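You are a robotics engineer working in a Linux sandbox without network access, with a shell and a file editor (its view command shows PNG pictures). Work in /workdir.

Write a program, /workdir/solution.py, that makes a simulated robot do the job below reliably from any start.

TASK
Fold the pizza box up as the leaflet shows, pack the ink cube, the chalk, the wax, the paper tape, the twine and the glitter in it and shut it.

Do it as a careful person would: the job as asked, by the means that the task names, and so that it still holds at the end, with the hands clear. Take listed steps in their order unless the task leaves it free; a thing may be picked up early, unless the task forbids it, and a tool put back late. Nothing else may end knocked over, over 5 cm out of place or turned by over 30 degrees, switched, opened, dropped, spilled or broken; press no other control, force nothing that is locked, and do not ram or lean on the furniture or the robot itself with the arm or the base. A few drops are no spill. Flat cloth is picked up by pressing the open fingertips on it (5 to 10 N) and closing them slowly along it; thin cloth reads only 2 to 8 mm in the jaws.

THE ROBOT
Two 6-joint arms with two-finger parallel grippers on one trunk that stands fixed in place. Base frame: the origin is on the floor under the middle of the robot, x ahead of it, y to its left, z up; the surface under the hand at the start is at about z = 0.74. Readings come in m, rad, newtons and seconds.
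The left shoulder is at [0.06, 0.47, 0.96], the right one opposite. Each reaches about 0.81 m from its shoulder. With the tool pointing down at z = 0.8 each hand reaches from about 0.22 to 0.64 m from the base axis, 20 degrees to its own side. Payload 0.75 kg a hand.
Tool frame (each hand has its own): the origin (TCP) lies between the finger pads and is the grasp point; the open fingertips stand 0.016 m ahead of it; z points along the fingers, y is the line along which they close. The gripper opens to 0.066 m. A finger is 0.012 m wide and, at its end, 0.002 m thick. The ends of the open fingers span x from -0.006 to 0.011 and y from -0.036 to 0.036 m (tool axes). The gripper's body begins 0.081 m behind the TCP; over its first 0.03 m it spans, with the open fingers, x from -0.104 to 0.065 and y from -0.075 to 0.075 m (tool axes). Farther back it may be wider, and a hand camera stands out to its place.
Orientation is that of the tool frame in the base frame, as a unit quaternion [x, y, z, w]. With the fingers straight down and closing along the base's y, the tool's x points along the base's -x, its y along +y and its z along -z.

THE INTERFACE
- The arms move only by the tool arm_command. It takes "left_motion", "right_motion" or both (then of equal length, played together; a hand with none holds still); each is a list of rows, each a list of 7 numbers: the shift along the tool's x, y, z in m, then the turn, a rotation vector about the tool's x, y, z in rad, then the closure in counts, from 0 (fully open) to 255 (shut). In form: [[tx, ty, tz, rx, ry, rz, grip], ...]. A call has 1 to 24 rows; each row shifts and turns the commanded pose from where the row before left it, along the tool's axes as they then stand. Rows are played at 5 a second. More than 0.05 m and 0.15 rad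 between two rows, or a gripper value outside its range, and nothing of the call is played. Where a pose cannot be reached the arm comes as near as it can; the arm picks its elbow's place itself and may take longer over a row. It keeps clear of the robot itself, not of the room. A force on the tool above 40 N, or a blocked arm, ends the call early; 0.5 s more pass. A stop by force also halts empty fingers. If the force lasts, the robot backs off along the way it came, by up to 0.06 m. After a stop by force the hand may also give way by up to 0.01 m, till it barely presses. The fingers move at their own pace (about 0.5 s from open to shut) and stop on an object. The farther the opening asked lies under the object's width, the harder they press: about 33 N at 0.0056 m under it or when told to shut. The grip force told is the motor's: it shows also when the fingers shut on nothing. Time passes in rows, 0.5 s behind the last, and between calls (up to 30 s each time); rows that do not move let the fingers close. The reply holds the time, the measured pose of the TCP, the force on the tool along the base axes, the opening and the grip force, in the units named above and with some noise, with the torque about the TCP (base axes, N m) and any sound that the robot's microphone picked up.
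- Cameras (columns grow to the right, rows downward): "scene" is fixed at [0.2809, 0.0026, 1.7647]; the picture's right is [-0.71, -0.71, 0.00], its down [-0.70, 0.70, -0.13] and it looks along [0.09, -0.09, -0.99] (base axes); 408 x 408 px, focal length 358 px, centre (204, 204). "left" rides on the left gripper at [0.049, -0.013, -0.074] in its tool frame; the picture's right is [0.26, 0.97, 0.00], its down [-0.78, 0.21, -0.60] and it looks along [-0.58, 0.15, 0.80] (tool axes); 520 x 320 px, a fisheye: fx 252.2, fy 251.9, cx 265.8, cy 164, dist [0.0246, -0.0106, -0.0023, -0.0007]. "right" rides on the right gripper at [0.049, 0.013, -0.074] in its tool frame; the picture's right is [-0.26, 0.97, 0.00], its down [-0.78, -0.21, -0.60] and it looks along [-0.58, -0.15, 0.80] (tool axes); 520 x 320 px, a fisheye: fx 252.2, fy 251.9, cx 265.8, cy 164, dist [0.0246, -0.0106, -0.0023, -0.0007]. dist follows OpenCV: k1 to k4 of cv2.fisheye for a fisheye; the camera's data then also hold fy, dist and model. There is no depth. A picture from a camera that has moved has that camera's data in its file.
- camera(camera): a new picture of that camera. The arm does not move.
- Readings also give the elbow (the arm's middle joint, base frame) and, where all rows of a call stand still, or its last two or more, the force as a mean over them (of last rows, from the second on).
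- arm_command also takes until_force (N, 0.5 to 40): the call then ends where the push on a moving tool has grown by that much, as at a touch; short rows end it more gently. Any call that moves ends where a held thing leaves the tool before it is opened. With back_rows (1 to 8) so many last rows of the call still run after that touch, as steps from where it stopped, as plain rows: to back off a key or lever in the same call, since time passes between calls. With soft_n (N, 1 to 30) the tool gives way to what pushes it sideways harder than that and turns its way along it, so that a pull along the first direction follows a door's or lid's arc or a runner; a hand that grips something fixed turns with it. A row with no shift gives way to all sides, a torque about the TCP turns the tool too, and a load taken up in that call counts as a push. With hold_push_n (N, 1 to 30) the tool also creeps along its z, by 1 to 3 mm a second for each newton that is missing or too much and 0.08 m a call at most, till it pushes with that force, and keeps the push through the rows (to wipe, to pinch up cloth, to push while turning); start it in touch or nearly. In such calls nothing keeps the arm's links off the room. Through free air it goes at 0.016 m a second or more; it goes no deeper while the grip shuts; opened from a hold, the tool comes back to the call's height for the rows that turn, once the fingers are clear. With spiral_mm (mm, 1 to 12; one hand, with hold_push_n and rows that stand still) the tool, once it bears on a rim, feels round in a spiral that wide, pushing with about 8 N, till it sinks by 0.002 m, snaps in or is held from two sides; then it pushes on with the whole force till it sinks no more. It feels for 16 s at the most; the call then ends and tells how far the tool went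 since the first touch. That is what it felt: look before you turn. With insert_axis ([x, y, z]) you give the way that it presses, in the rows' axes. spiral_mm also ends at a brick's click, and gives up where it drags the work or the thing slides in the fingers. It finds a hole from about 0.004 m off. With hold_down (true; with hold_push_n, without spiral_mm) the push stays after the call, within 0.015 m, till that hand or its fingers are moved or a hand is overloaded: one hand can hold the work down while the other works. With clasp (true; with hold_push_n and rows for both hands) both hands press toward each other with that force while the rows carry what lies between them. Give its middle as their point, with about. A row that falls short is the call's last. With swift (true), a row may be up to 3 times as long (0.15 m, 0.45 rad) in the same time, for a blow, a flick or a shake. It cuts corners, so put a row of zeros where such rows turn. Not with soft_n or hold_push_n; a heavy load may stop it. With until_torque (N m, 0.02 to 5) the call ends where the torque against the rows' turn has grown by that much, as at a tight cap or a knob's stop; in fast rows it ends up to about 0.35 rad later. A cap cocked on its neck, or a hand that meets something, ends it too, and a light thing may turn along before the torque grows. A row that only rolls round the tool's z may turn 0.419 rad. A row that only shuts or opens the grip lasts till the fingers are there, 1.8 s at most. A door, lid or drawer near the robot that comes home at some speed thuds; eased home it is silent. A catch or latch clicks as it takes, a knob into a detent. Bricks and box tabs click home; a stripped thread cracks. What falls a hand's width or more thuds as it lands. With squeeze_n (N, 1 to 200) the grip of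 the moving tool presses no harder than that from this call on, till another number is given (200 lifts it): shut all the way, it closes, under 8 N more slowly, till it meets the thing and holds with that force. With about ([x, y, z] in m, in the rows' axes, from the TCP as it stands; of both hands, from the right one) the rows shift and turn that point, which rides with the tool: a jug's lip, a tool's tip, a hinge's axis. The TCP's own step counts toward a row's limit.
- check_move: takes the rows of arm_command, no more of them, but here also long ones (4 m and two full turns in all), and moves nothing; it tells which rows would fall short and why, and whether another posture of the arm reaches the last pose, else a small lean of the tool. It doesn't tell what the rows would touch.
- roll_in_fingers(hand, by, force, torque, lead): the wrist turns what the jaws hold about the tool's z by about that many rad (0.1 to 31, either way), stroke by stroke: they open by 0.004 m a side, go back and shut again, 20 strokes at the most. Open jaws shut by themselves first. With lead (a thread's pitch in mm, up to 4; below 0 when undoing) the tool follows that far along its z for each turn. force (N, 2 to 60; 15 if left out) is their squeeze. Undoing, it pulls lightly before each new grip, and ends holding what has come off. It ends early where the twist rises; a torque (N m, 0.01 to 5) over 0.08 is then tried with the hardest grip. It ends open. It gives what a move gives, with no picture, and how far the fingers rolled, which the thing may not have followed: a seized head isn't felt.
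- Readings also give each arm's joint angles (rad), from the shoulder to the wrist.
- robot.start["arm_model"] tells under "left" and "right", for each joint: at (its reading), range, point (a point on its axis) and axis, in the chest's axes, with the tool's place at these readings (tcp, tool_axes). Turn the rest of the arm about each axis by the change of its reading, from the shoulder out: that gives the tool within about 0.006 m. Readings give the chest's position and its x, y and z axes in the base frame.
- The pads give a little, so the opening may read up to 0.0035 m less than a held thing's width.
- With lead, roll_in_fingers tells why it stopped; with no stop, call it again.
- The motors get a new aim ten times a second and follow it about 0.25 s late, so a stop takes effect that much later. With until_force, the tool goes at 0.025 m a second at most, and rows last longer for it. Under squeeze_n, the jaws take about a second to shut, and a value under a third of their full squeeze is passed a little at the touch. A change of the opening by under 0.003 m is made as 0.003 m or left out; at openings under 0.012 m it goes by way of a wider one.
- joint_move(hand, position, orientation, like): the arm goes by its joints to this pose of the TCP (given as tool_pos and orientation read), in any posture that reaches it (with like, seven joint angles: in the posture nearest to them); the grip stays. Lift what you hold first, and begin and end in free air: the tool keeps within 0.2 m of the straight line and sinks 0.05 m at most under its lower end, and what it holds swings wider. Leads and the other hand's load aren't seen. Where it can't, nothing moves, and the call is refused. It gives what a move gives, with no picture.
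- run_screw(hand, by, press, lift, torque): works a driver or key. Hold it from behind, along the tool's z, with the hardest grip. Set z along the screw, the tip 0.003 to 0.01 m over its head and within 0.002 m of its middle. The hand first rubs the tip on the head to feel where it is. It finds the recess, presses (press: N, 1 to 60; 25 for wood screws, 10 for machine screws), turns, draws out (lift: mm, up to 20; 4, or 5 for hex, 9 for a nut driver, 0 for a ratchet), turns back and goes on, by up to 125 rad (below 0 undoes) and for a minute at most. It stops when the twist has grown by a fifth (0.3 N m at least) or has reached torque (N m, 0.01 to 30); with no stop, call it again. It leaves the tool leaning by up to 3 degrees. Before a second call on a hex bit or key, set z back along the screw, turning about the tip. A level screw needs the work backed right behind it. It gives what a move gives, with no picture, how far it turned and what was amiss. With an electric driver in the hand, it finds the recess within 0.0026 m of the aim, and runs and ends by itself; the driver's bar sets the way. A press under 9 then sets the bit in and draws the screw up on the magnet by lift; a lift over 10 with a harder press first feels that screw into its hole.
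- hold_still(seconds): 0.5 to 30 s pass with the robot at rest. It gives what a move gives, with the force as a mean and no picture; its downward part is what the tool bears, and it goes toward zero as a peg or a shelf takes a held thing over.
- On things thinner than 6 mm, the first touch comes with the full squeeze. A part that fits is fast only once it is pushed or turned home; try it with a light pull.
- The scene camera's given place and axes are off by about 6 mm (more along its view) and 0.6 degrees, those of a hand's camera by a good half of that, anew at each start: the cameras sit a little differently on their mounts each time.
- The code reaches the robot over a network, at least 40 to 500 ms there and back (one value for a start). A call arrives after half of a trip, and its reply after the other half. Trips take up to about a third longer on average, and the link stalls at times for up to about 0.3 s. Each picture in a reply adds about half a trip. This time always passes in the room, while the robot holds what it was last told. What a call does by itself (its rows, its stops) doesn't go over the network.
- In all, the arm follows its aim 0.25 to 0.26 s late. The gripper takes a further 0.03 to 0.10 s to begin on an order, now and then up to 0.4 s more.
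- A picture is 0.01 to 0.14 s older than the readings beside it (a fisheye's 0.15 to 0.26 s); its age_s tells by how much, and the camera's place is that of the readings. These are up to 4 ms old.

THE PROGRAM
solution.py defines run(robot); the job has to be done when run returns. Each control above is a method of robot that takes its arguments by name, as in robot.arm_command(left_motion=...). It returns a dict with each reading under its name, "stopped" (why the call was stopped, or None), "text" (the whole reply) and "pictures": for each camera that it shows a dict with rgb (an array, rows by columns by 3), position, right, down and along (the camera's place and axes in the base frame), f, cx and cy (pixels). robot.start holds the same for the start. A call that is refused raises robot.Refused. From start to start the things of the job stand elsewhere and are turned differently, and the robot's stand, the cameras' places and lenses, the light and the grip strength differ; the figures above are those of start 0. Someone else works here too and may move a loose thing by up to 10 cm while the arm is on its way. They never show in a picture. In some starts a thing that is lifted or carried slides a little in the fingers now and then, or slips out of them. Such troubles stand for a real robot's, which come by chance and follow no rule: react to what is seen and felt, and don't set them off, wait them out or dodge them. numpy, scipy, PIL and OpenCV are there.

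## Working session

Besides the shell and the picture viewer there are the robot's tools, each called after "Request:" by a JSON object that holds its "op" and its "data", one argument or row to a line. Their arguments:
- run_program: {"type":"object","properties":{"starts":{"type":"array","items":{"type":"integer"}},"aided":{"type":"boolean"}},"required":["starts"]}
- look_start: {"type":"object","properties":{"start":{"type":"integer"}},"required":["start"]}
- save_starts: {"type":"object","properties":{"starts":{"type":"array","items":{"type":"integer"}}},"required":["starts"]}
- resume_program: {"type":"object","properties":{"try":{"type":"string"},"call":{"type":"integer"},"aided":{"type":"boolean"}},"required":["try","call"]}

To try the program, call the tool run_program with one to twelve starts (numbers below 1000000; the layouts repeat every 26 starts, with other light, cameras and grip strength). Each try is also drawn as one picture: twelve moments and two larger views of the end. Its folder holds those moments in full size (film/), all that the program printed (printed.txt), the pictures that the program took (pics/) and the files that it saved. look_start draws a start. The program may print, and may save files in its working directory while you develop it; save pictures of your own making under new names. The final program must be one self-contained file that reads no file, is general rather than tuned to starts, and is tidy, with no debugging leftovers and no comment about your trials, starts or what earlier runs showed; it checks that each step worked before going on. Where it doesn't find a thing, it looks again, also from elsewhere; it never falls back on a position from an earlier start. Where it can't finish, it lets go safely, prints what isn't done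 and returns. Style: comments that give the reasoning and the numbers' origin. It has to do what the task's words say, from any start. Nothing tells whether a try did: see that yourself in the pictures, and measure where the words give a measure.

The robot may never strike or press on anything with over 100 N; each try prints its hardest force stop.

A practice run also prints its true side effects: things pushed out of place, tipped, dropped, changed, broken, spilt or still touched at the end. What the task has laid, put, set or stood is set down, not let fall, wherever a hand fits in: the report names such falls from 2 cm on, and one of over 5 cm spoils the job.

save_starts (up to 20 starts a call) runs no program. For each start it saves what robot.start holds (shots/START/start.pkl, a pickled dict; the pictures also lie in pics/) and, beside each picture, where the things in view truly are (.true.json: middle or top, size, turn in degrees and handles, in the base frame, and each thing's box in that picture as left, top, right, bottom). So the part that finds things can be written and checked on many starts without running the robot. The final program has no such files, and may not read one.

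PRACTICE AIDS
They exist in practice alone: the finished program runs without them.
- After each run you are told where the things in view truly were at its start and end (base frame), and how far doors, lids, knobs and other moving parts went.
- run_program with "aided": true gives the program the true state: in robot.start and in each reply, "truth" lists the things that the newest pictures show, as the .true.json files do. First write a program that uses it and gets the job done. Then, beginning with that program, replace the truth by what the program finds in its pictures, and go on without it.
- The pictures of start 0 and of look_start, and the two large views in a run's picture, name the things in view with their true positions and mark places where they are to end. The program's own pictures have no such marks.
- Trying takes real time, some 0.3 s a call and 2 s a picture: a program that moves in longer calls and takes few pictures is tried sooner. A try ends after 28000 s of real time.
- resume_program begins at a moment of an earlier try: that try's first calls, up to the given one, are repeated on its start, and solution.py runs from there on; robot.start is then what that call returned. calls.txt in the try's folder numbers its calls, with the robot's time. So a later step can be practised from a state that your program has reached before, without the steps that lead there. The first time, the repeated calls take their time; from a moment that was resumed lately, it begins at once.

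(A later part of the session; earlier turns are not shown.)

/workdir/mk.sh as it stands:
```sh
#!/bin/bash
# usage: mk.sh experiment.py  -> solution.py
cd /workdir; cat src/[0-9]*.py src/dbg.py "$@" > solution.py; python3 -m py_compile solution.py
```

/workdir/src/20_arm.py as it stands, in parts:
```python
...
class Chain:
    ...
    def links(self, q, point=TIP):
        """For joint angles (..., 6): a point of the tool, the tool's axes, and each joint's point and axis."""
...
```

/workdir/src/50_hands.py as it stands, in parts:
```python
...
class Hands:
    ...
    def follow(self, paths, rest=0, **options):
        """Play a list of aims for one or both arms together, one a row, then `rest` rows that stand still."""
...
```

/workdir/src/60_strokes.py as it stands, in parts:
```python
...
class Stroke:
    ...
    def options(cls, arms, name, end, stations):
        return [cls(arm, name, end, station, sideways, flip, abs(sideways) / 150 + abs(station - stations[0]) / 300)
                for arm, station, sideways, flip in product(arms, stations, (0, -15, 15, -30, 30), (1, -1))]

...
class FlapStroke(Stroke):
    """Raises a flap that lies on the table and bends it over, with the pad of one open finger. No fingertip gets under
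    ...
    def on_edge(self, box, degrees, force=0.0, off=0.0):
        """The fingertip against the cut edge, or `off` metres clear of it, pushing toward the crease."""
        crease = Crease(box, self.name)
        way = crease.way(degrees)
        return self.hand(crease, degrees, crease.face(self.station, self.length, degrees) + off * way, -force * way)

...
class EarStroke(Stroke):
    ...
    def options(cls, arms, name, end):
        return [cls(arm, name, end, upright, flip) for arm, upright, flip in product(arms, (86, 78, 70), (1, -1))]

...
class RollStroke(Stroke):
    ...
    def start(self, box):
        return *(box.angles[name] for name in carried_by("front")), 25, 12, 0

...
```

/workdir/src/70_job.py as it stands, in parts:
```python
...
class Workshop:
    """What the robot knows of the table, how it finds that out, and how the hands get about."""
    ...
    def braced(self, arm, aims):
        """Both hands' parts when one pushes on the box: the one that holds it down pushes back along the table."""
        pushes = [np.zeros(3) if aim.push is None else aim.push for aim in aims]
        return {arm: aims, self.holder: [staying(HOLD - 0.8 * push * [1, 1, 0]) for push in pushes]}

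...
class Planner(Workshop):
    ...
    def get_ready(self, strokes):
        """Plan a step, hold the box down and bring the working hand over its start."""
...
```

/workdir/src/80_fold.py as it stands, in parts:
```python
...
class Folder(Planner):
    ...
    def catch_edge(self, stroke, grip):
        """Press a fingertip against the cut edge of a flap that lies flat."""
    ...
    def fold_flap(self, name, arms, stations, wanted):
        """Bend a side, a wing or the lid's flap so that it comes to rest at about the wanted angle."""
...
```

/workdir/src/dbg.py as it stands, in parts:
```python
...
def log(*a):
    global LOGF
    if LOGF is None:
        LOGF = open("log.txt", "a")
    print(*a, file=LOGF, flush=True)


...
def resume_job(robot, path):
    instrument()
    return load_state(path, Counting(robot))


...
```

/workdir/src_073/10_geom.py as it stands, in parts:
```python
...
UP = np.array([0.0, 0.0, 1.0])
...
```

```bash
cd /workdir && grep -A8 -m1 "force on the tool" runs/077_start7/log.txt | cut -c1-230; echo; grep -A22 -m1 "arm was blocked" runs/077_start6/log.txt | sed 's/s+=.. fe+=.. be+=..//; s/front=89 top=82 inner=96//; s/s-=.. fe-=.. be-=..//'| cut -c1-210; sed -n 358,362p runs/077_start6/calls.txt | cut -c1-300; ls runs/077_start6/film
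```

```text
   !! call 49 arm_command stopped: stopped in row 16 (left hand): the force on the tool passed its limit at 40 N (the readings are from after the stop); the commanded pose is now the me
PRINT fold the left side up: stopped in row 16 (left hand): the force on the tool passed its limit at 40 N (the readings are from after the stop)
[49] WITHDRAW 
      [50] withdraw l [-5. 74. 23.] lag [ 0.  0. -0.] F [ 2. -5. -2.] o 43 | s+=68 fe+=-11 [-11.9   6.6   1. ]
      [51] withdraw l [ 1. 75. 89.] lag [ 0. -0.  1.] F [ 0. -0. -8.] o 42 | s+=44 fe+=-5 [-11.9   6.6   1. ]
      [52] withdraw r [-18. -30.   4.] lag [-0.  0. -0.] F [-2. -3.  1.] o 0 | s+=44 fe+=-5 [-11.9   6.6   2. ]
      [53] withdraw r [-26. -41.  61.] lag [-1.  1. -3.] F [ 6.  6. -8.] o 0 | s+=44 fe+=-5 [-11.9   6.6   2. ]
[59] survey [310. -64.  36.] 0.78 [-6.8  4.4  1.1] boards 2 leaflet [[624.0, -354.0], [716.0, 118.0]] ink c:0.79/12 chalk:0.79/11 wax:0.68/13 paper:0.59/7 twine:0.78/6 glitt:0.78/7 5.1s
      [60] travel l [  9. 127.  93.] lag [ 1. -1. -1.] F [-4.  8.  2.] o 66 | s+=44 fe+=-5 [-6.8  4.4  1.1]

   !! call 360 arm_command stopped: stopped in row 15 (left hand): the arm was blocked (hand on something outside); the commanded pose is now the measured one
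PRINT fold the lid's flap up: stopped in row 15 (left hand): the arm was blocked (hand on something outside)
[360] WITHDRAW 
      [361] withdraw l [234.  22.   7.] lag [ 0.  0. -0.] F [ 6. -4. -1.] o 66 | s+=88 be+=84 w+=94 be-=84 w-=95 [ 3.7 -1.  -0.7]
      [362] withdraw l [234.  34.  65.] lag [-1.  3. -4.] F [ 16. -10.  -6.] o 66 | s+=88 be+=84 w+=94 be-=84 w-=95 [ 3.7 -1.  -1.7]
      [363] withdraw r [148.  11.   8.] lag [-0.  0. -0.] F [ 2.  2. -0.] o 0 | s+=88 be+=84 w+=94 be-=84 w-=95 [ 3.7 -1.  -1.7]
      [364] withdraw r [142.  -1.  64.] lag [-2.  1. -4.] F [12. 12. -8.] o 0 | be+=84 w+=94 s-=88 be-=84 w-=95 [ 3.7 -0.  -1.7]
[371] survey [308.   6.  14.] 0.93 [ 3.9  0.5 -0.9] boards 2 leaflet [[724.0, -343.0], [636.0, 155.0]] ink c:0.63/5 chalk:0.83/5 wax:0.72/7 paper:0.79/4 twine:0.79/4 glitt:0.83/5 4.7s
      [372] travel l [225.  26.  91.] lag [ 2. -1.  0.] F [-6.  5.  1.] o 66 | be+=84 w+=94 be-=84 w-=95 [ 3.9  0.5 -0.9]
[373] look l ['flap'] True 0.98 err [ 3.3 -0.  -1. ] flap=0/-3 be+=84/85 w+=94/94 be-=84/84 w-=95/96 0.5s
[373] plan flap left 0.82 st=25 sw=-30 flip=-1 up= end=112 [307.   6.  14.] [array([142.,   5.,   6.])] 0.3s
      [376] travel r [131. -33.  50.] lag [-1.  0. -1.] F [-9. -9.  4.] o 0 | be+=84 w+=94 s-=88 be-=84 w-=95 [ 3.3 -0.  -1. ]
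[377] look r  True 0.89 err [ 3.6  0.4 -1. ] be+=84/85 w+=94/94 s-=88/88 be-=84/82 w-=95/95 0.2s
      [378] hold r [143.   8.   7.] lag [1. 3. 1.] F [-3. -4. 11.] o 0 | s+=88 be+=84 w+=94 be-=84 w-=95 [ 3.6 -0.6 -1. ]
      [379] hold r [144.   8.   7.] lag [ 0. -0. -0.] F [-12. -14.  29.] o 0 | s+=88 be+=84 w+=94 be-=84 w-=95 [ 3.6 -0.6 -1. ]
      [380] travel l [239.  19.  45.] lag [ 0. -2. -1.] F [-12.   7.   3.] o 66 | s+=88 be+=84 w+=94 be-=84 w-=95 [ 3.6 -0.6 -1. ]
[382] look l  True 0.98 err [ 3.6 -0.7 -1. ] s+=88/89 be+=84/85 w+=94/95 be-=84/82 w-=95/95 0.2s
   !! call 383 arm_command stopped: stopped in row 15 (left hand): the arm was blocked (hand on something outside); the commanded pose is now the measured one
PRINT fold the lid's flap up: stopped in row 15 (left hand): the arm was blocked (hand on something outside)
[383] WITHDRAW 
      [384] withdraw l [234.  22.   7.] lag [ 0.  0. -0.] F [ 6. -3. -0.] o 66 | s+=88 be+=84 w+=94 be-=84 w-=95 [ 4.6  1.3 -1. ]
      [385] withdraw l [235.  34.  65.] lag [ 0.  3. -4.] F [13. -8. -7.] o 66 | s+=88 be+=84 w+=94 be-=84 w-=95 [ 5.6  1.3 -1. ]
      [386] withdraw r [145.   8.   9.] lag [-0.  1.  1.] F [-3. -3.  1.] o 0 | s+=88 be+=84 w+=94 be-=84 w-=95 [ 5.6  1.3 -1. ]
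358 826.0 s camera
359 826.2 s camera
360 830.5 s arm_command
361 831.9 s arm_command
362 833.8 s arm_command
00_0s.png
01_51s.png
02_135s.png
03_202s.png
04_353s.png
05_501s.png
06_631s.png
07_706s.png
08_851s.png
09_935s.png
10_1015s.png
11_1070s.png
```

View /workdir/runs/077_start6/film.png

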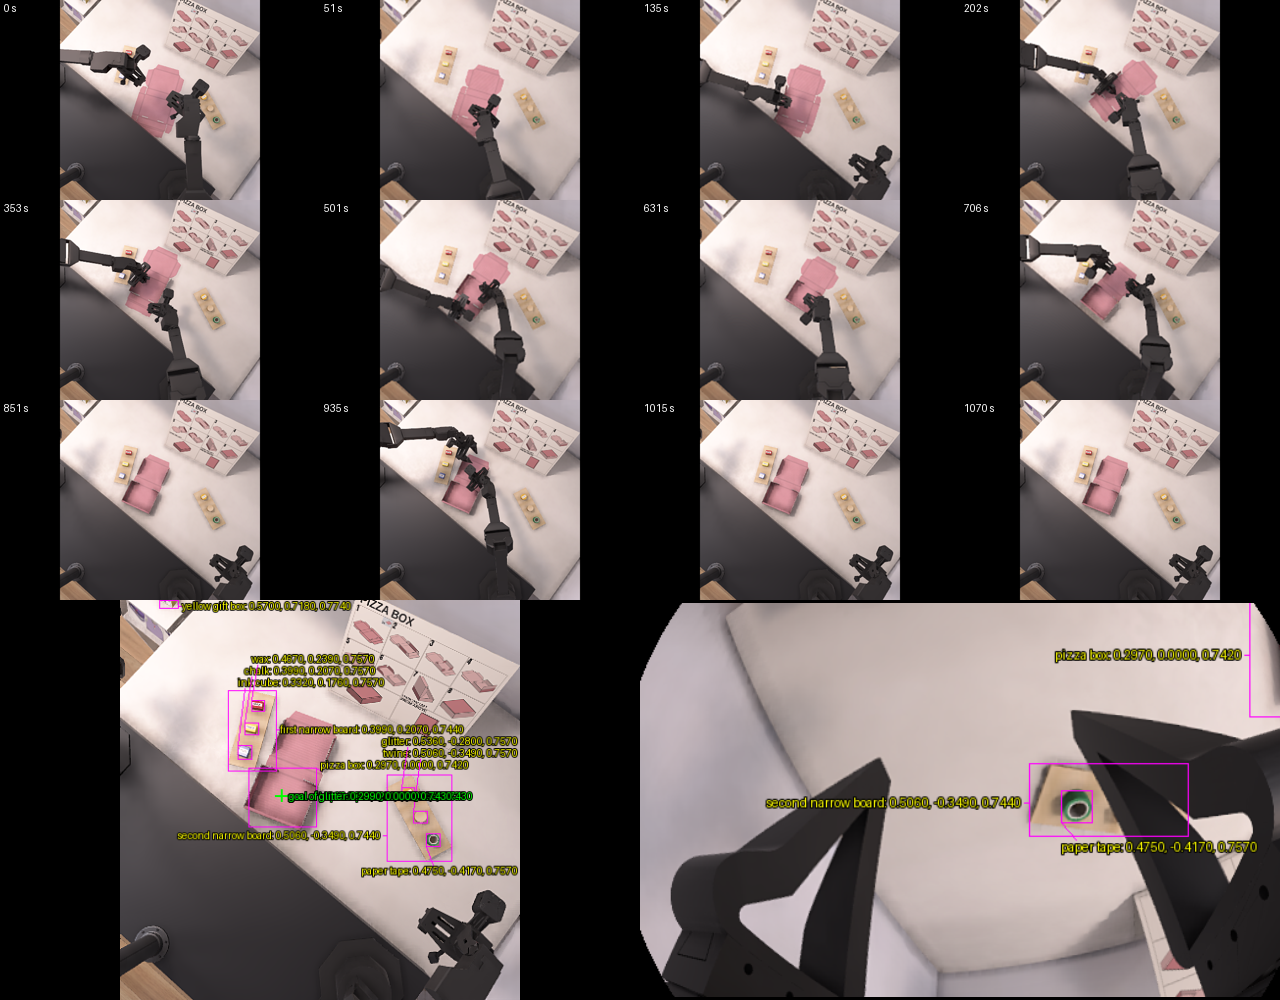

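```bash
cd /workdir && cat > ex/r2.py <<'EOF'


def run(robot):
    if robot.start["t"] < 200:
        self = resume_job(robot, "/workdir/runs/077_start7/at0026.pkl")
        def push(self, arm, aims):
            for i in range(0, len(aims), 3 if len(aims) > 30 else 100):
                self.hands.follow(self.braced(arm, aims[i:i + (3 if len(aims) > 30 else 100)]))
        Workshop.push = push
        self.fold_flap("side+", [self.hands.left], (0, -25, 25, -50, 50), 84)
        return
    self = resume_job(robot, "/workdir/runs/077_start6/at0337.pkl")
    stroke = self.get_ready(FlapStroke.options(self.arms, "flap", 112, (0, -25, 25, -50, 50))).stroke
    arm = stroke.arm
    self.catch_edge(stroke, 10)
    box = self.box
    for f in range(11, 22):
        aim = stroke.on_edge(box, 2, f)
        self.push(arm, [aim._replace(push=aim.push - 4 * UP)])
        log("f", f, "cmd lag", 1000 * np.linalg.norm(arm.chain.links(arm.command, np.zeros(3))[0] - arm.chain.links(arm.q, np.zeros(3))[0]), np.round((arm.command - arm.q) * 1000))
EOF
./mk.sh ex/r2.py
```

```text
(no output)
```

Request:
{"op": "resume_program", "data": {
  "try": "077_start7",
  "call": 26,
  "aided": true
}}

```text
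start 7: the program crashed; ended at 114 s after 34 calls; force stops 1, the hardest at 40 N; side effects: kit box is still touched; kit box left side is still touched; picture: runs/080_start7/film.png
truly, at the start (base frame, m): pizza box middle [0.312, -0.066, 0.741], turned -53.0 degrees; ink cube middle [0.336, 0.292, 0.757], turned 167.0 degrees; pizza box inside top [0.313, -0.065, 0.743], turned -53.0 degrees; chalk middle [0.326, 0.217, 0.757], turned 172.0 degrees; wax middle [0.316, 0.143, 0.757], turned 177.0 degrees; paper tape middle [0.32, -0.401, 0.757], turned -37.0 degrees; twine middle [0.36, -0.337, 0.757], turned -32.0 degrees; glitter middle [0.4, -0.274, 0.757], turned -27.0 degrees; pizza box right side middle [0.376, -0.151, 0.741], turned to 0.0 degrees (shut 90.0, open 0.0); pizza box right front ear middle [0.304, -0.204, 0.741], turned to 0.0 degrees (shut 90.0, open 0.0); second narrow board middle [0.36, -0.337, 0.744], turned -32.0 degrees; pizza box right back ear middle [0.446, -0.098, 0.741], turned to 0.0 degrees (shut 90.0, open 0.0); pizza box front wall middle [0.241, -0.119, 0.741], turned to -0.0 degrees (shut 90.0, open 0.0); pizza box wall top middle [0.223, -0.133, 0.741], turned to -0.0 degrees (shut 90.0, open 0.0); pizza box inner wall middle [0.205, -0.146, 0.741], turned to 0.0 degrees (shut 90.0, open 0.0); pizza box back wall middle [0.383, -0.012, 0.741], turned to -0.0 degrees (shut 90.0, open 0.0)
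truly, at the end (base frame, m): pizza box middle [0.316, -0.069, 0.741], turned -54.0 degrees; ink cube middle [0.336, 0.292, 0.757], turned 167.0 degrees; pizza box inside top [0.318, -0.068, 0.743], turned -54.0 degrees; chalk middle [0.326, 0.217, 0.757], turned 172.0 degrees; wax middle [0.316, 0.143, 0.757], turned 177.0 degrees; paper tape middle [0.32, -0.401, 0.757], turned -37.0 degrees; glitter middle [0.4, -0.274, 0.757], turned -27.0 degrees; pizza box left side middle [0.264, 0.003, 0.761], turned to 84.0 degrees (shut 90.0, open 0.0); pizza box right side middle [0.379, -0.154, 0.742], turned to 0.2 degrees (shut 90.0, open 0.0); pizza box front wall middle [0.245, -0.121, 0.742], turned to 0.2 degrees (shut 90.0, open 0.0); pizza box left front ear middle [0.189, -0.046, 0.76], turned to -11.6 degrees (shut 90.0, open 0.0); pizza box left back ear middle [0.336, 0.055, 0.761], turned to 0.0 degrees (shut 90.0, open 0.0); pizza box right front ear middle [0.306, -0.207, 0.742], turned to 0.2 degrees (shut 90.0, open 0.0); pizza box wall top middle [0.226, -0.134, 0.742], turned to -0.0 degrees (shut 90.0, open 0.0); pizza box inner wall middle [0.208, -0.148, 0.742], turned to -0.0 degrees (shut 90.0, open 0.0); pizza box back wall middle [0.388, -0.016, 0.742], turned to 0.0 degrees (shut 90.0, open 0.0)
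truly, parts that move: pizza box right side turns from 90 (shut) to 0 (open) degrees: 0 at the start, 0 to 0.2 on the way, 0.2 at the end; pizza box right front ear turns from 90 (shut) to 0 (open) degrees: 0 at the start, 0 to 0.2 on the way, 0.2 at the end; pizza box right back ear turns from 90 (shut) to 0 (open) degrees: 0 at the start, 0 to 0 on the way, 0 at the end; pizza box front wall turns from 90 (shut) to 0 (open) degrees: -0 at the start, -0 to 0.2 on the way, 0.2 at the end; pizza box wall top turns from 90 (shut) to 0 (open) degrees: -0 at the start, -0 to -0 on the way, -0 at the end; pizza box inner wall turns from 90 (shut) to 0 (open) degrees: 0 at the start, 0 to 0 on the way, -0 at the end; pizza box back wall turns from 90 (shut) to 0 (open) degrees: -0 at the start, -0 to 0.2 on the way, 0 at the end; pizza box left back ear turns from 90 (shut) to 0 (open) degrees: 0 at the start, 0 to 0 on the way, 0 at the end
Traceback (most recent call last):
  File "solution.py", line 2471, in run
    self.fold_flap("side+", [self.hands.left], (0, -25, 25, -50, 50), 84)
    ~~~~~~~~~~~~~~^^^^^^^^^^^^^^^^^^^^^^^^^^^^^^^^^^^^^^^^^^^^^^^^^^^^^^^
  File "solution.py", line 1857, in fold_flap
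    self.bend_flap(stroke)
    ~~~~~~~~~~~~~~^^^^^^^^
  File "solution.py", line 1832, in bend_flap
    self.push(arm, line(arm.goal, stroke.behind(box, start, off=0.005), 0.006) + ramp
    ~~~~~~~~~^^^^^^^^^^^^^^^^^^^^^^^^^^^^^^^^^^^^^^^^^^^^^^^^^^^^^^^^^^^^^^^^^^^^^^^^
  File "solution.py", line 2469, in push
    self.hands.follow(self.braced(arm, aims[i:i + (3 if len(aims) > 30 else 100)]))
    ~~~~~~~~~~~~~~~~~^^^^^^^^^^^^^^^^^^^^^^^^^^^^^^^^^^^^^^^^^^^^^^^^^^^^^^^^^^^^^^
  File "solution.py", line 2374, in new
    out = old(self, *a, **k)
  File "solution.py", line 1075, in follow
    raise (Slipped if "left the tool" in reply["stopped"] else Failed)(reply["stopped"].split(";")[0])
devsol.Failed: stopped in row 1 (left hand): the force on the tool passed its limit at 40 N (the readings are from after the stop)
```

Request:
{"op": "resume_program", "data": {
  "try": "077_start6",
  "call": 337,
  "aided": true
}}

```text
start 6: the program crashed; ended at 838 s after 33 calls; force stops 0; side effects: kit box lid is still touched; kit box flap is still touched; picture: runs/081_start6/film.png
truly, at the start (base frame, m): pizza box middle [0.305, -0.106, 0.741], turned -68.0 degrees; ink cube middle [0.332, 0.176, 0.757], turned -70.0 degrees; pizza box inside top [0.307, -0.105, 0.743], turned -68.0 degrees; chalk middle [0.399, 0.207, 0.757], turned -65.0 degrees; wax middle [0.467, 0.239, 0.757], turned -60.0 degrees; paper tape middle [0.475, -0.417, 0.757], turned -29.0 degrees; twine middle [0.506, -0.349, 0.757], turned -24.0 degrees; glitter middle [0.536, -0.28, 0.757], turned -19.0 degrees; pizza box left back ear middle [0.346, 0.025, 0.741], turned to 0.0 degrees (shut 90.0, open 0.0); pizza box left lid wing middle [0.43, 0.05, 0.741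], turned to 0.0 degrees (shut 90.0, open 0.0); pizza box left side middle [0.265, -0.008, 0.741], turned to 0.0 degrees (shut 90.0, open 0.0); pizza box back wall middle [0.387, -0.072, 0.741], turned to -0.0 degrees (shut 90.0, open 0.0); pizza box lid middle [0.464, -0.041, 0.741], turned to 0.0 degrees (shut 90.0, open 0.0); pizza box right side middle [0.345, -0.204, 0.741], turned to 0.0 degrees (shut 90.0, open 0.0); first narrow board middle [0.399, 0.207, 0.744], turned -65.0 degrees; pizza box right back ear middle [0.427, -0.17, 0.741], turned to 0.0 degrees (shut 90.0, open 0.0)
truly, at the end (base frame, m): pizza box middle [0.305, 0.008, 0.742], turned -76.0 degrees; ink cube middle [0.332, 0.176, 0.757], turned -70.0 degrees; pizza box inside top [0.306, 0.009, 0.743], turned -76.0 degrees; chalk middle [0.399, 0.207, 0.757], turned -65.0 degrees; wax middle [0.467, 0.239, 0.757], turned -60.0 degrees; paper tape middle [0.475, -0.417, 0.757], turned -29.0 degrees; twine middle [0.506, -0.349, 0.757], turned -24.0 degrees; glitter middle [0.536, -0.28, 0.757], turned -19.0 degrees; pizza box lid middle [0.472, 0.05, 0.741], turned to 0.0 degrees (shut 90.0, open 0.0); pizza box lid flap middle [0.549, 0.069, 0.742], turned to 1.1 degrees (shut 90.0, open 0.0); pizza box back wall middle [0.391, 0.03, 0.742], turned to -0.0 degrees (shut 90.0, open 0.0); pizza box left lid wing middle [0.455, 0.129, 0.756], turned to 93.9 degrees (shut 90.0, open 0.0); pizza box right lid wing middle [0.494, -0.028, 0.756], turned to 94.9 degrees (shut 90.0, open 0.0); pizza box left back ear middle [0.355, 0.087, 0.761], turned to 84.5 degrees (shut 90.0, open 0.0); pizza box right back ear middle [0.386, -0.038, 0.761], turned to 84.4 degrees (shut 90.0, open 0.0); pizza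 box left side middle [0.284, 0.093, 0.761], turned to 88.4 degrees (shut 90.0, open 0.0)
truly, parts that move: pizza box left back ear turns from 90 (shut) to 0 (open) degrees: 0 at the start, -26.7 to 150.5 on the way, 84.5 at the end; pizza box left lid wing turns from 90 (shut) to 0 (open) degrees: 0 at the start, 0 to 166.1 on the way, 93.9 at the end; pizza box left side turns from 90 (shut) to 0 (open) degrees: 0 at the start, 0 to 145.6 on the way, 88.4 at the end; pizza box back wall turns from 90 (shut) to 0 (open) degrees: -0 at the start, -0.4 to 0.3 on the way, -0 at the end; pizza box lid turns from 90 (shut) to 0 (open) degrees: 0 at the start, -0.1 to 0.2 on the way, 0 at the end; pizza box right side turns from 90 (shut) to 0 (open) degrees: 0 at the start, 0 to 147.6 on the way, 88.5 at the end; pizza box right back ear turns from 90 (shut) to 0 (open) degrees: 0 at the start, -31.9 to 150.5 on the way, 84.4 at the end; pizza box right front ear turns from 90 (shut) to 0 (open) degrees: 0 at the start, -31.9 to 149.7 on the way, 89.5 at the end
Traceback (most recent call last):
  File "solution.py", line 2480, in run
    self.push(arm, [aim._replace(push=aim.push - 4 * UP)])
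    ~~~~~~~~~^^^^^^^^^^^^^^^^^^^^^^^^^^^^^^^^^^^^^^^^^^^^^
  File "solution.py", line 1604, in push
    self.hands.follow(self.braced(arm, aims))
    ~~~~~~~~~~~~~~~~~^^^^^^^^^^^^^^^^^^^^^^^^
  File "solution.py", line 2374, in new
    out = old(self, *a, **k)
  File "solution.py", line 1075, in follow
    raise (Slipped if "left the tool" in reply["stopped"] else Failed)(reply["stopped"].split(";")[0])
devsol.Failed: stopped in row 1 (left hand): the arm was blocked (hand on something outside)
```

```bash
cd /workdir && ls -d runs/08* && cut -c1-230 runs/080_start7/log.txt | tail -28; sed 's/s+=.. fe+=.. be+=..//; s/front=89 top=82 inner=96//; s/s-=.. fe-=.. be-=..//' runs/081_start6/log.txt | cut -c1-200 | tail -26
```

```text
runs/080_start7
runs/081_start6
      [34] catch_edge l [-5. 92.  6.] lag [ 0. -1.  0.] F [-12.  18.  -4.] o 66 r [-19. -28.   3.] lag [ 0.  0. -0.] F [10. -9. 17.] o 0 |  [-7.   3.4  0.4]
      [35] lift_edge l [-5. 92.  8.] lag [ 0. -1. -1.] F [-6.  7. -6.] o 66 r [-19. -28.   3.] lag [ 0.  0. -0.] F [ 10. -10.  18.] o 0 | s+=3 [-7.   3.4  0.4]
      [36] lift_edge l [-4. 92.  8.] lag [ 1. -0. -3.] F [-10.  13.  -8.] o 66 r [-19. -28.   3.] lag [ 0.  0. -0.] F [  8. -10.  18.] o 0 | s+=3 [-7.   3.4  0.4]
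      [37] lift_edge l [-4. 92.  9.] lag [ 1. -0. -5.] F [ -8.   8. -11.] o 66 r [-19. -28.   3.] lag [ 0.  0. -0.] F [ 10. -10.  18.] o 0 | s+=5 [-7.   3.4  0.4]
      [38] lift_edge l [-4. 91. 11.] lag [ 1.  0. -6.] F [ -8.   9. -10.] o 66 r [-19. -28.   3.] lag [ 0.  0. -0.] F [  7. -12.  19.] o 0 | s+=8 [-7.   3.4  0.4]
      [39] lift_edge l [-4. 91. 13.] lag [ 1.  1. -7.] F [ -7.   7. -11.] o 66 r [-19. -28.   3.] lag [ 0.  0. -0.] F [  7. -13.  19.] o 0 | s+=10 [-7.   3.4  0.4]
      [40] lift_edge l [-4. 91. 15.] lag [ 1.  2. -7.] F [-11.  12. -10.] o 66 r [-19. -28.   3.] lag [ 0.  0. -0.] F [  6. -12.  19.] o 0 | s+=13 [-7.   3.4  0.4]
      [41] lift_edge l [-4. 91. 15.] lag [ 1.  3. -9.] F [ -8.   8. -11.] o 66 r [-19. -28.   3.] lag [ 0.  0. -0.] F [  8. -10.  20.] o 0 | s+=14 [-7.   3.4  0.4]
      [42] lift_edge l [-4. 90. 18.] lag [ 1.  3. -9.] F [ -9.  10. -10.] o 66 r [-19. -28.   3.] lag [ 0.  0. -0.] F [  6. -10.  19.] o 0 | s+=18 [-7.   3.4  0.4]
      [43] lift_edge l [-4. 89. 22.] lag [ 1.  3. -7.] F [-10.  13.  -8.] o 66 r [-19. -28.   3.] lag [ 0.  0. -0.] F [  6. -11.  19.] o 0 | s+=24 [-7.   3.4  0.4]
      [44] lift_edge l [-6. 96. 13.] lag [-1. -0.  0.] F [  6. -11.  -7.] o 66 r [-19. -28.   3.] lag [ 0.  0. -0.] F [-1.  1. 18.] o 0 | s+=7 [-7.   3.4  0.4]
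      [45] lift_edge l [-6. 98. 44.] lag [-1.  1. -1.] F [-1.  0. -6.] o 66 | s+=7 [-7.   3.4  0.4]
[45] lifted 25 s+=7
[46] look l  True 0.91 err [-7.6  3.7  0.1] s+=7/10 0.2s
      [47] bend_flap l [-7. 97. 27.] lag [-2. -0. -1.] F [ 1. -1.  3.] o 66 r [-19. -28.   3.] lag [ 0.  0. -0.] F [ 0.  1. 18.] o 0 | s+=7 [-7.6  3.7  0.1]
      [48] bend_flap l [-8. 97.  9.] lag [-3.  0. -1.] F [ 1. -2.  5.] o 66 r [-19. -28.   3.] lag [ 0.  0. -0.] F [ 1.  2. 19.] o 0 | s+=7 [-7.6  3.7  0.1]
      [49] bend_flap l [-6. 92.  6.] lag [-1.  0.  1.] F [-9. 13.  5.] o 66 r [-19. -28.   3.] lag [ 0.  0. -0.] F [ 1. -1. 16.] o 0 | s+=7 [-7.6  3.7  0.1]
      [50] bend_flap l [-6. 92.  6.] lag [-1.  1.  1.] F [-17.  22.   6.] o 66 r [-19. -28.   3.] lag [ 0.  0. -0.] F [ 9. -9. 20.] o 0 | s+=7 [-7.6  3.7  0.1]
      [51] bend_flap l [-6. 91.  7.] lag [-1.  2. -2.] F [-10.  14.  -7.] o 66 r [-19. -28.   3.] lag [ 0.  0. -0.] F [  6. -10.  21.] o 0 | s+=9 [-7.6  4.7  0.1]
      [52] bend_flap l [-6. 91.  9.] lag [-1.  4. -6.] F [-9. 12. -8.] o 66 r [-19. -28.   3.] lag [ 0.  0. -0.] F [ 5. -9. 21.] o 0 | s+=12 [-7.6  4.7  0.1]
      [53] bend_flap l [-6. 89. 16.] lag [-1.  5. -4.] F [-7. 10. -6.] o 66 r [-19. -28.   3.] lag [ 0.  0. -0.] F [ 4. -7. 21.] o 0 | s+=23 [-7.6  4.7  0.1]
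      [54] bend_flap l [-6. 90. 21.] lag [-1.  6. -3.] F [-4.  6. -4.] o 58 r [-19. -29.   3.] lag [ 0. -0. -0.] F [ 4. -5. 18.] o 0 | s+=32 [-7.6  4.7  0.1]
      [55] bend_flap l [-6. 81. 34.] lag [-1. -2.  6.] F [-4.  6. -1.] o 41 r [-19. -29.   3.] lag [-0. -1. -0.] F [ 5. -6. 20.] o 0 | s+=65 fe+=-8 [-8.6  5.7  0.1]
      [56] bend_flap l [-6. 81. 36.] lag [-1. -1.  5.] F [-8.  8. -6.] o 26 r [-19. -29.   3.] lag [-0. -1. -0.] F [ 3. -4. 20.] o 0 | s+=78 fe+=-20 [-8.6  5.7  0.1]
      [57] bend_flap l [-7. 75. 33.] lag [-2.  2.  2.] F [-13.  22.  10.] o 27 r [-19. -29.   3.] lag [-0. -1. -0.] F [-0. -5. 17.] o 0 | s+=84 fe+=-25 [-8.6  5.7  0.1]
      [58] bend_flap l [-7. 73. 30.] lag [-2.  6. -0.] F [-14.  25.  13.] o 28 r [-19. -30.   3.] lag [-0. -1. -0.] F [ 4. -4. 20.] o 0 | s+=88 fe+=-28 [-8.6  5.7  0.1]
      [59] bend_flap l [-8. 72. 25.] lag [-3. 11. -2.] F [-18.  30.  17.] o 29 r [-19. -30.   3.] lag [-0. -2. -0.] F [-0. -5. 20.] o 0 | s+=89 fe+=-29 [-8.6  5.7  1.1]
   !! call 60 arm_command stopped: stopped in row 1 (left hand): the force on the tool passed its limit at 40 N (the readings are from after the stop); the commanded pose is now the mea
      [353] travel r [133. -31.  50.] lag [ 1.  3. -1.] F [-10.  -8.   5.] o 0 | be+=84 w+=94 s-=88 be-=84 w-=95 [ 3.1 -2.1 -0.9]
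[354] look r  True 0.88 err [ 4.  -0.8 -0.7] be+=84/85 w+=94/94 s-=88/89 be-=84/84 w-=95/95 0.2s
      [355] hold r [144.  10.   8.] lag [2. 5. 1.] F [-10. -10.  13.] o 0 | s+=88 be+=84 w+=94 be-=84 w-=95 [ 3.  -1.8 -0.7]
      [356] hold r [146.  11.   7.] lag [ 2.  1. -0.] F [-12. -14.  29.] o 0 | s+=88 be+=84 w+=94 be-=84 w-=95 [ 2.  -2.8 -0.7]
      [357] travel l [239.  17.  48.] lag [-0. -3.  3.] F [-12.   9.   2.] o 66 | s+=88 be+=84 w+=94 be-=84 w-=95 [ 2.  -2.8 -0.7]
[359] look l  True 0.95 err [ 2.1 -2.6 -0.7] s+=88/89 be+=84/85 w+=94/95 be-=84/84 w-=95/95 0.2s
      [360] catch_edge l [235.  21.   7.] lag [-1.  1. -1.] F [11.  1. -5.] o 66 r [146.  11.   7.] lag [ 2.  1. -0.] F [-2.  3. 21.] o 0 | s+=88 be+=84 w+=94 be-=84 w-=95 [ 2.1 -2.6 -0.7]
      [361] run l [235.  21.   7.] lag [-1.  1. -1.] F [12.  2. -4.] o 66 r [146.  11.   7.] lag [ 2.  1. -0.] F [-9. -3. 22.] o 0 | s+=88 be+=84 w+=94 be-=84 w-=95 [ 2.1 -2.6 -0.7]
f 11 cmd lag 48.54253528512574 [ 76. -26.  16.   5.  14.  11.]
      [362] run l [235.  21.   7.] lag [-1.  1. -0.] F [ 9.  5. -3.] o 66 r [146.  11.   7.] lag [ 2.  1. -0.] F [-17. -10.  22.] o 0 | s+=88 be+=84 w+=94 be-=84 w-=95 [ 2.1 -2.6 -0.7]
f 12 cmd lag 52.525757929713514 [ 82. -25.  17.   7.  15.   9.]
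      [363] run l [235.  21.   7.] lag [-1.  1. -1.] F [13.  3. -3.] o 66 r [146.  11.   7.] lag [ 2.  1. -0.] F [-19. -11.  23.] o 0 | s+=88 be+=84 w+=94 be-=84 w-=95 [ 2.1 -2.6 -0.7]
f 13 cmd lag 56.6365701141743 [ 89. -24.  18.   8.  17.   6.]
      [364] run l [235.  21.   7.] lag [-1.  1. -0.] F [11.  4. -2.] o 66 r [146.  11.   7.] lag [ 2.  2. -0.] F [-7.  1. 21.] o 0 | s+=88 be+=84 w+=94 be-=84 w-=95 [ 2.1 -2.6 -0.7]
f 14 cmd lag 60.63844368655512 [ 95. -23.  19.   9.  18.   6.]
      [365] run l [235.  21.   9.] lag [-1.  1.  1.] F [ 6. 10. -2.] o 66 r [146.  11.   7.] lag [ 2.  1. -0.] F [-12.  -3.  22.] o 0 | flap=4 s+=88 be+=84 w+=94 be-=84 w-=95 [ 2.1 -2.6 -0.7]
f 15 cmd lag 64.45239927829685 [102. -23.  26.  16.   9.  -1.]
      [366] run l [235.  22.   9.] lag [-1.  1.  1.] F [24. -2. -2.] o 66 r [146.  11.   7.] lag [ 2.  1. -0.] F [-11.  -2.  19.] o 0 | flap=3 s+=88 be+=84 w+=94 be-=84 w-=95 [ 2.1 -2.6 -0.7]
f 16 cmd lag 68.76306029897748 [109. -22.  26.  16.  11.   1.]
      [367] run l [235.  22.   8.] lag [-1.  1.  1.] F [19.  3. -3.] o 66 r [146.  11.   7.] lag [ 2.  2. -0.] F [-9. -1. 19.] o 0 | flap=3 s+=88 be+=84 w+=94 be-=84 w-=95 [ 2.1 -2.6 -0.7]
f 17 cmd lag 72.86054634513744 [115. -21.  26.  17.  14.  -2.]
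      [368] run l [235.  22.   8.] lag [-1.  1.  1.] F [21.  3. -2.] o 66 r [146.  11.   7.] lag [ 2.  1. -0.] F [-15.  -3.  20.] o 0 | flap=3 s+=88 be+=84 w+=94 be-=84 w-=95 [ 2.1 -2.6 -0.7]
f 18 cmd lag 77.07378042994586 [122. -20.  27.  19.  16.   0.]
      [369] run l [235.  22.   8.] lag [-1.  1.  0.] F [17.  6. -1.] o 66 r [146.  11.   7.] lag [ 2.  1. -0.] F [-12.  -1.  19.] o 0 | flap=3 s+=88 be+=84 w+=94 be-=84 w-=95 [ 2.1 -2.6 -0.7]
f 19 cmd lag 81.172719212662 [128. -19.  26.  18.  19.   0.]
   !! call 370 arm_command stopped: stopped in row 1 (left hand): the arm was blocked (hand on something outside); the commanded pose is now the measured one
```

```bash
cd /workdir; ls; wc -l src/*; cat mk.sh; cat src/10_geom.py src/20_arm.py
```

```text
__pycache__
an1.py
an2.py
an3.py
an4.py
an5.py
an6.py
an7.py
boxm.py
cam0.py
dry.py
ex
fake.py
fits.pkl
kin.py
last.sh
lay.py
lib0.py
mk.sh
mont.py
old
pics
runs
shots
solution.py
src
src_073
src_old
start0
t1.py
t10.py
t11.py
t2.py
t3.py
t4.py
t5.py
t6.py
t7.py
t8.py
t9.py
t_ik.py
t_lay.py
t_plan.py
v
vt.py
    82 src/10_geom.py
   157 src/20_arm.py
   128 src/25_hull.py
   185 src/30_box.py
   140 src/40_vision.py
   149 src/42_top.py
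   149 src/45_estimate.py
   104 src/50_hands.py
   320 src/60_strokes.py
   357 src/70_job.py
   237 src/80_fold.py
   161 src/85_pack.py
    90 src/90_run.py
   202 src/dbg.py
  2461 total
#!/bin/bash
# usage: mk.sh experiment.py  -> solution.py
cd /workdir; cat src/[0-9]*.py src/dbg.py "$@" > solution.py; python3 -m py_compile solution.py
from collections import namedtuple
from contextlib import suppress
from functools import lru_cache, partial
from itertools import product

import cv2
import numpy as np
from scipy.spatial.transform import Rotation

MM = 0.001
UP = np.array([0.0, 0.0, 1.0])
TABLE_Z = 0.74                       # from the robot's description


class Failed(Exception):
    """A step could not be done."""


class NoRoom(Failed):
    """No way was found that keeps the hands clear."""


class Slipped(Failed):
    """What the fingers held has left them."""


# ---------------------------------------------------------------- geometry

def turn(v):
    """Rotation matrix of a rotation vector."""
    angle = np.sqrt(v[0] * v[0] + v[1] * v[1] + v[2] * v[2])
    return turns(np.asarray(v) / angle, angle) if angle > 1e-12 else np.eye(3)


def turns(axis, angles):
    """Rotation matrices about one unit axis."""
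    k = np.array([[0, -axis[2], axis[1]], [axis[2], 0, -axis[0]], [-axis[1], axis[0], 0]])
    angles = np.asarray(angles)[..., None, None]
    return np.eye(3) + np.sin(angles) * k + (1 - np.cos(angles)) * (k @ k)


def turn_of(R):
    return Rotation.from_matrix(R).as_rotvec()


def about(axis, degrees):
    return turns(axis, np.radians(degrees))


def unit(v):
    return np.asarray(v, float) / np.linalg.norm(v)


def wrap(angle, period=360.0):
    return (angle + period / 2) % period - period / 2


def bearing(v):
    """Compass direction of a vector: degrees from the base's x toward its y."""
    return np.degrees(np.arctan2(v[1], v[0]))


def toward(degrees):
    return np.array([np.cos(np.radians(degrees)), np.sin(np.radians(degrees)), 0.0])


def attitude(heading, lean, back):
    """Tool axes for fingers that lean `lean` degrees from straight down, tips toward the compass direction
    `heading`. Stood upright again, the tool's back (-x, the side away from the camera) would face `back`."""
    return about(toward(heading - 90), lean) @ about(UP, back) @ np.diag([-1.0, 1.0, -1.0])


def line_of(a, b, step):
    """Points from a to b, at most a step apart."""
    return np.linspace(a, b, int(np.linalg.norm(np.subtract(b, a)) / step) + 2)


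def block(low, high, step):
    """Points on the faces of an axis-aligned block."""
    ticks = [np.linspace(a, b, int(np.ceil((b - a) / step)) + 1) for a, b in zip(low, high)]
    points = np.stack(np.meshgrid(*ticks), -1).reshape(-1, 3)
    return points[((points == low) | (points == high)).any(1)]


# ---------------------------------------------------------------- arms

TIP = np.array([3.5, 0.0, 16.0]) * MM    # middle of the fingertips' edge in the tool frame
OPEN = 0.066
JOINTS = [0, 1, 3, 4, 5, 6]              # the third of the seven readings is a joint that does not exist
# The servo stops short of its aim by its friction and hangs below it by the arm's weight. Both were fitted to steps
# in free air: rad, and rad for each N m of weight, with three masses (kg) at the elbow, the wrist and the gripper.
MASSES = np.array([0.6, 0.8, 1.0])
FRICTION = np.array([2.4, 2.5, 4.0, 3.4, 4.0, 3.3]) * 1e-3
FRICTION_BY_WEIGHT = np.array([0.0, 1.2, 0.8, 0.0, 0.0, 0.0]) * 1e-3
SAG_BY_WEIGHT = np.array([0.0, 2.1, 1.65, 0.0, 0.0, 0.0]) * 1e-3
STIFFNESS = np.array([74.0, 265.0, 285.0, 51.0, 130.0, 15.0])   # N m/rad, from pushes on the table

# Where the middle of the fingertips is to be, the tool's axes, the opening, and the force (N) to push with there.
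Aim = namedtuple("Aim", "p R width push", defaults=[None])


class Chain:
    """Kinematics of one arm, from the model that the robot gives: a turret, two links and a ball wrist."""

    def __init__(self, model, chest, chest_axes):
        frame = np.array(chest_axes).T
        self.low, self.high = np.array(model["range"])[JOINTS].T
        self.points = np.array(model["point"])[JOINTS] @ frame.T + chest
        self.axes = np.array([frame @ unit(a) for a in np.array(model["axis"])[JOINTS]])
        self.tcp = frame @ model["tcp"] + chest
        self.tool = frame @ Rotation.from_matrix(np.array(model["tool_axes"]).T).as_matrix()
        self.tcp, self.tool, self.points, self.axes = self.links(-np.array(model["at"])[JOINTS], np.zeros(3))
        self.shoulder, elbow, wrist = self.points[[1, 2, 4]]
        self.wrist_in_tool = self.tool.T @ (wrist - self.tcp) - TIP
        self.down = -np.sign(self.axes[0, 2]) * self.axes[0]
        self.ahead = np.cross(self.down, self.axes[1])
        # The two links as complex numbers in the arm's plane: real part outward, imaginary part downward.
        plane = self.ahead + 1j * self.down
        self.upper, self.fore = (elbow - self.shoulder) @ plane, (wrist - elbow) @ plane
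        self.span = abs(self.upper) + abs(self.fore) - 0.008       # the robot will not stretch the arm fully

    def links(self, q, point=TIP):
        """For joint angles (..., 6): a point of the tool, the tool's axes, and each joint's point and axis."""
        R, t, points, axes = np.broadcast_to(np.eye(3), q.shape[:-1] + (3, 3)), 0.0, [], []
        for i in range(6):
            points.append(R @ self.points[i] + t)
            axes.append(R @ self.axes[i])
            R = R @ turns(self.axes[i], q[..., i])
            t = points[i] - R @ self.points[i]
        tool = R @ self.tool
        return R @ self.tcp + t + tool @ point, tool, np.stack(points, -2), np.stack(axes, -2)

    def jacobian(self, q, point=TIP):
        p, _, points, axes = self.links(q, point)
        return np.cross(axes, p - points).T

    def give(self, q, push):
        """How far the soft joints yield when the fingertips push with a force."""
        return np.zeros(6) if push is None else self.jacobian(q).T @ push / STIFFNESS

    def weight(self, q):
        """The torque of the arm's own weight on each joint."""
        p, R, points, axes = self.links(q)
        masses = np.array([points[2], points[4], p - 0.14 * R[:, 2]])
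        carried = np.arange(6) < np.array([[2], [4], [6]])
        return -9.8 * MASSES @ (np.cross(axes, masses[:, None] - points)[..., 2] * carried)

    def solve(self, p, R):
        """Joint angles, elbow up and wrist bent down, for poses of the fingertips; and the room (m; 1 rad counts as
        0.1 m) that is left to the arm's reach, its joint limits and the straight wrist."""
        wrist = p + R @ self.wrist_in_tool - self.shoulder
        ahead, aside = wrist @ self.ahead, wrist @ np.cross(self.axes[0], self.ahead)
        target = np.hypot(ahead, aside) + 1j * (wrist @ self.down)
        a, b = abs(self.upper), abs(self.fore)
        bend = np.arccos(np.clip((abs(target) ** 2 - a * a - b * b) / (2 * a * b), -1, 1))
        q1, q3 = np.arctan2(aside, ahead), bend - np.angle(self.fore / self.upper)
        q2 = np.angle(target / (self.upper + self.fore * np.exp(1j * q3)))
        arm = turns(self.axes[0], q1) @ turns(self.axes[1], q2 + q3)
        basis = np.array([np.cross(self.axes[4], self.axes[3]), self.axes[4], self.axes[3]])
        M = basis @ np.swapaxes(arm, -1, -2) @ R @ self.tool.T @ basis.T
        q = np.stack([q1, q2, q3, np.arctan2(M[..., 1, 2], M[..., 0, 2]), np.arccos(np.clip(M[..., 2, 2], -1, 1)),
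                      np.arctan2(M[..., 2, 1], -M[..., 2, 0]) * np.sign(self.axes[5] @ self.axes[3])], -1)
        limits = np.minimum(np.minimum(q - self.low, self.high - q).min(-1) - 0.12, q[..., 4] - 0.2)
        return q, np.minimum(self.span - abs(target), 0.1 * limits)


class Arm:
    """One arm. Poses are those of the fingertips, as they truly lie."""

    def __init__(self, name, start):
        self.name = name
        self.side, self.mark = (1, "+") if name == "left" else (-1, "-")
        self.chain = Chain(start["arm_model"][name], start["chest position"], start["chest axes"])
        self.offset = np.zeros(6)              # true joint angles minus their readings
        self.width = OPEN
        self.read(start)
        self.restart(self.q)

    def restart(self, q):
        self.wanted = q.copy()                 # the readings that the last aim asks for
        self.way = np.zeros(6)                 # which way each joint last moved
        self.command = self.drive(None)        # joint angles of the pose that the robot was last told
        self.in_step = False                   # whether those are known exactly

    def drive(self, push):
        """The command that holds the wanted angles against weight and friction and pushes with a force."""
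        weight = self.chain.weight(self.wanted)
        command = self.wanted - SAG_BY_WEIGHT * weight + self.way * (FRICTION + FRICTION_BY_WEIGHT * np.abs(weight))
        return command + self.chain.give(self.wanted, push)

    def read(self, reply):
        q = np.array(reply[self.name + "_joint angles"])[JOINTS]
        # The joint readings are rounded to 1 mrad; the position reading is finer.
        at, J = self.chain.links(q, np.zeros(3))[0], self.chain.jacobian(q, np.zeros(3))
        self.q = q + J.T @ np.linalg.solve(J @ J.T + 0.02 * np.eye(3), reply[self.name + "_tool_pos"] - at)
        self.opening = reply[self.name + "_opening"]
        self.force = np.array(reply[self.name + "_wrist_force"])

    @property
    def now(self):
        return Aim(*self.chain.links(self.q + self.offset)[:2], self.opening)

    @property
    def goal(self):
        return Aim(*self.chain.links(self.wanted + self.offset)[:2], self.width)

    def solve(self, aims):
        """Joint angles for a list of aims and the least room that they leave."""
        q, room = self.chain.solve(np.array([a.p for a in aims]), np.array([a.R for a in aims]))
        flips = len(q) > 1 and np.abs(np.diff(q, axis=0)).max() > 3.0       # a joint would pass its stop
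        return q, -1.0 if flips else room.min()

    def commands(self, aims):
        """Joint commands and openings that make the soft joints follow the aims and push as they ask. The fingers
        obey about one row sooner than the arm, so they are told one row later."""
        if aims[0].p is None:                  # stay, and only change the push
            return [(self.drive(aim.push), self.width) for aim in aims]
        postures, room = self.solve(aims)
        if room < -0.007:
            raise Failed(f"the {self.name} hand cannot reach {np.round(aims[-1].p, 3)}")
        there, out = self.wanted, []
        for q, aim in zip(postures, aims):
            self.wanted = q - self.offset
            moves = np.abs(self.wanted - there) > 0.001
            self.way = np.where(moves, np.sign(self.wanted - there), self.way)
            there = np.where(moves, self.wanted, there)
            out.append((self.drive(aim.push), self.width))
            self.width = aim.width
        return out if out[-1][1] == self.width else out + [(out[-1][0], self.width)]

    def step(self, command):
        """The shift and turn, in the tool's axes, from the last command to this one."""
        p, R, _, _ = self.chain.links(np.array([self.command, command]), np.zeros(3))
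        return R[0].T @ (p[1] - p[0]), turn_of(R[0].T @ R[1])

    def row(self, command, width):
        shift, rotation = self.step(command)
        self.command = command
        return [*map(float, shift), *map(float, rotation), int(round(255 * np.clip(1 - width / OPEN, 0, 1)))]
```

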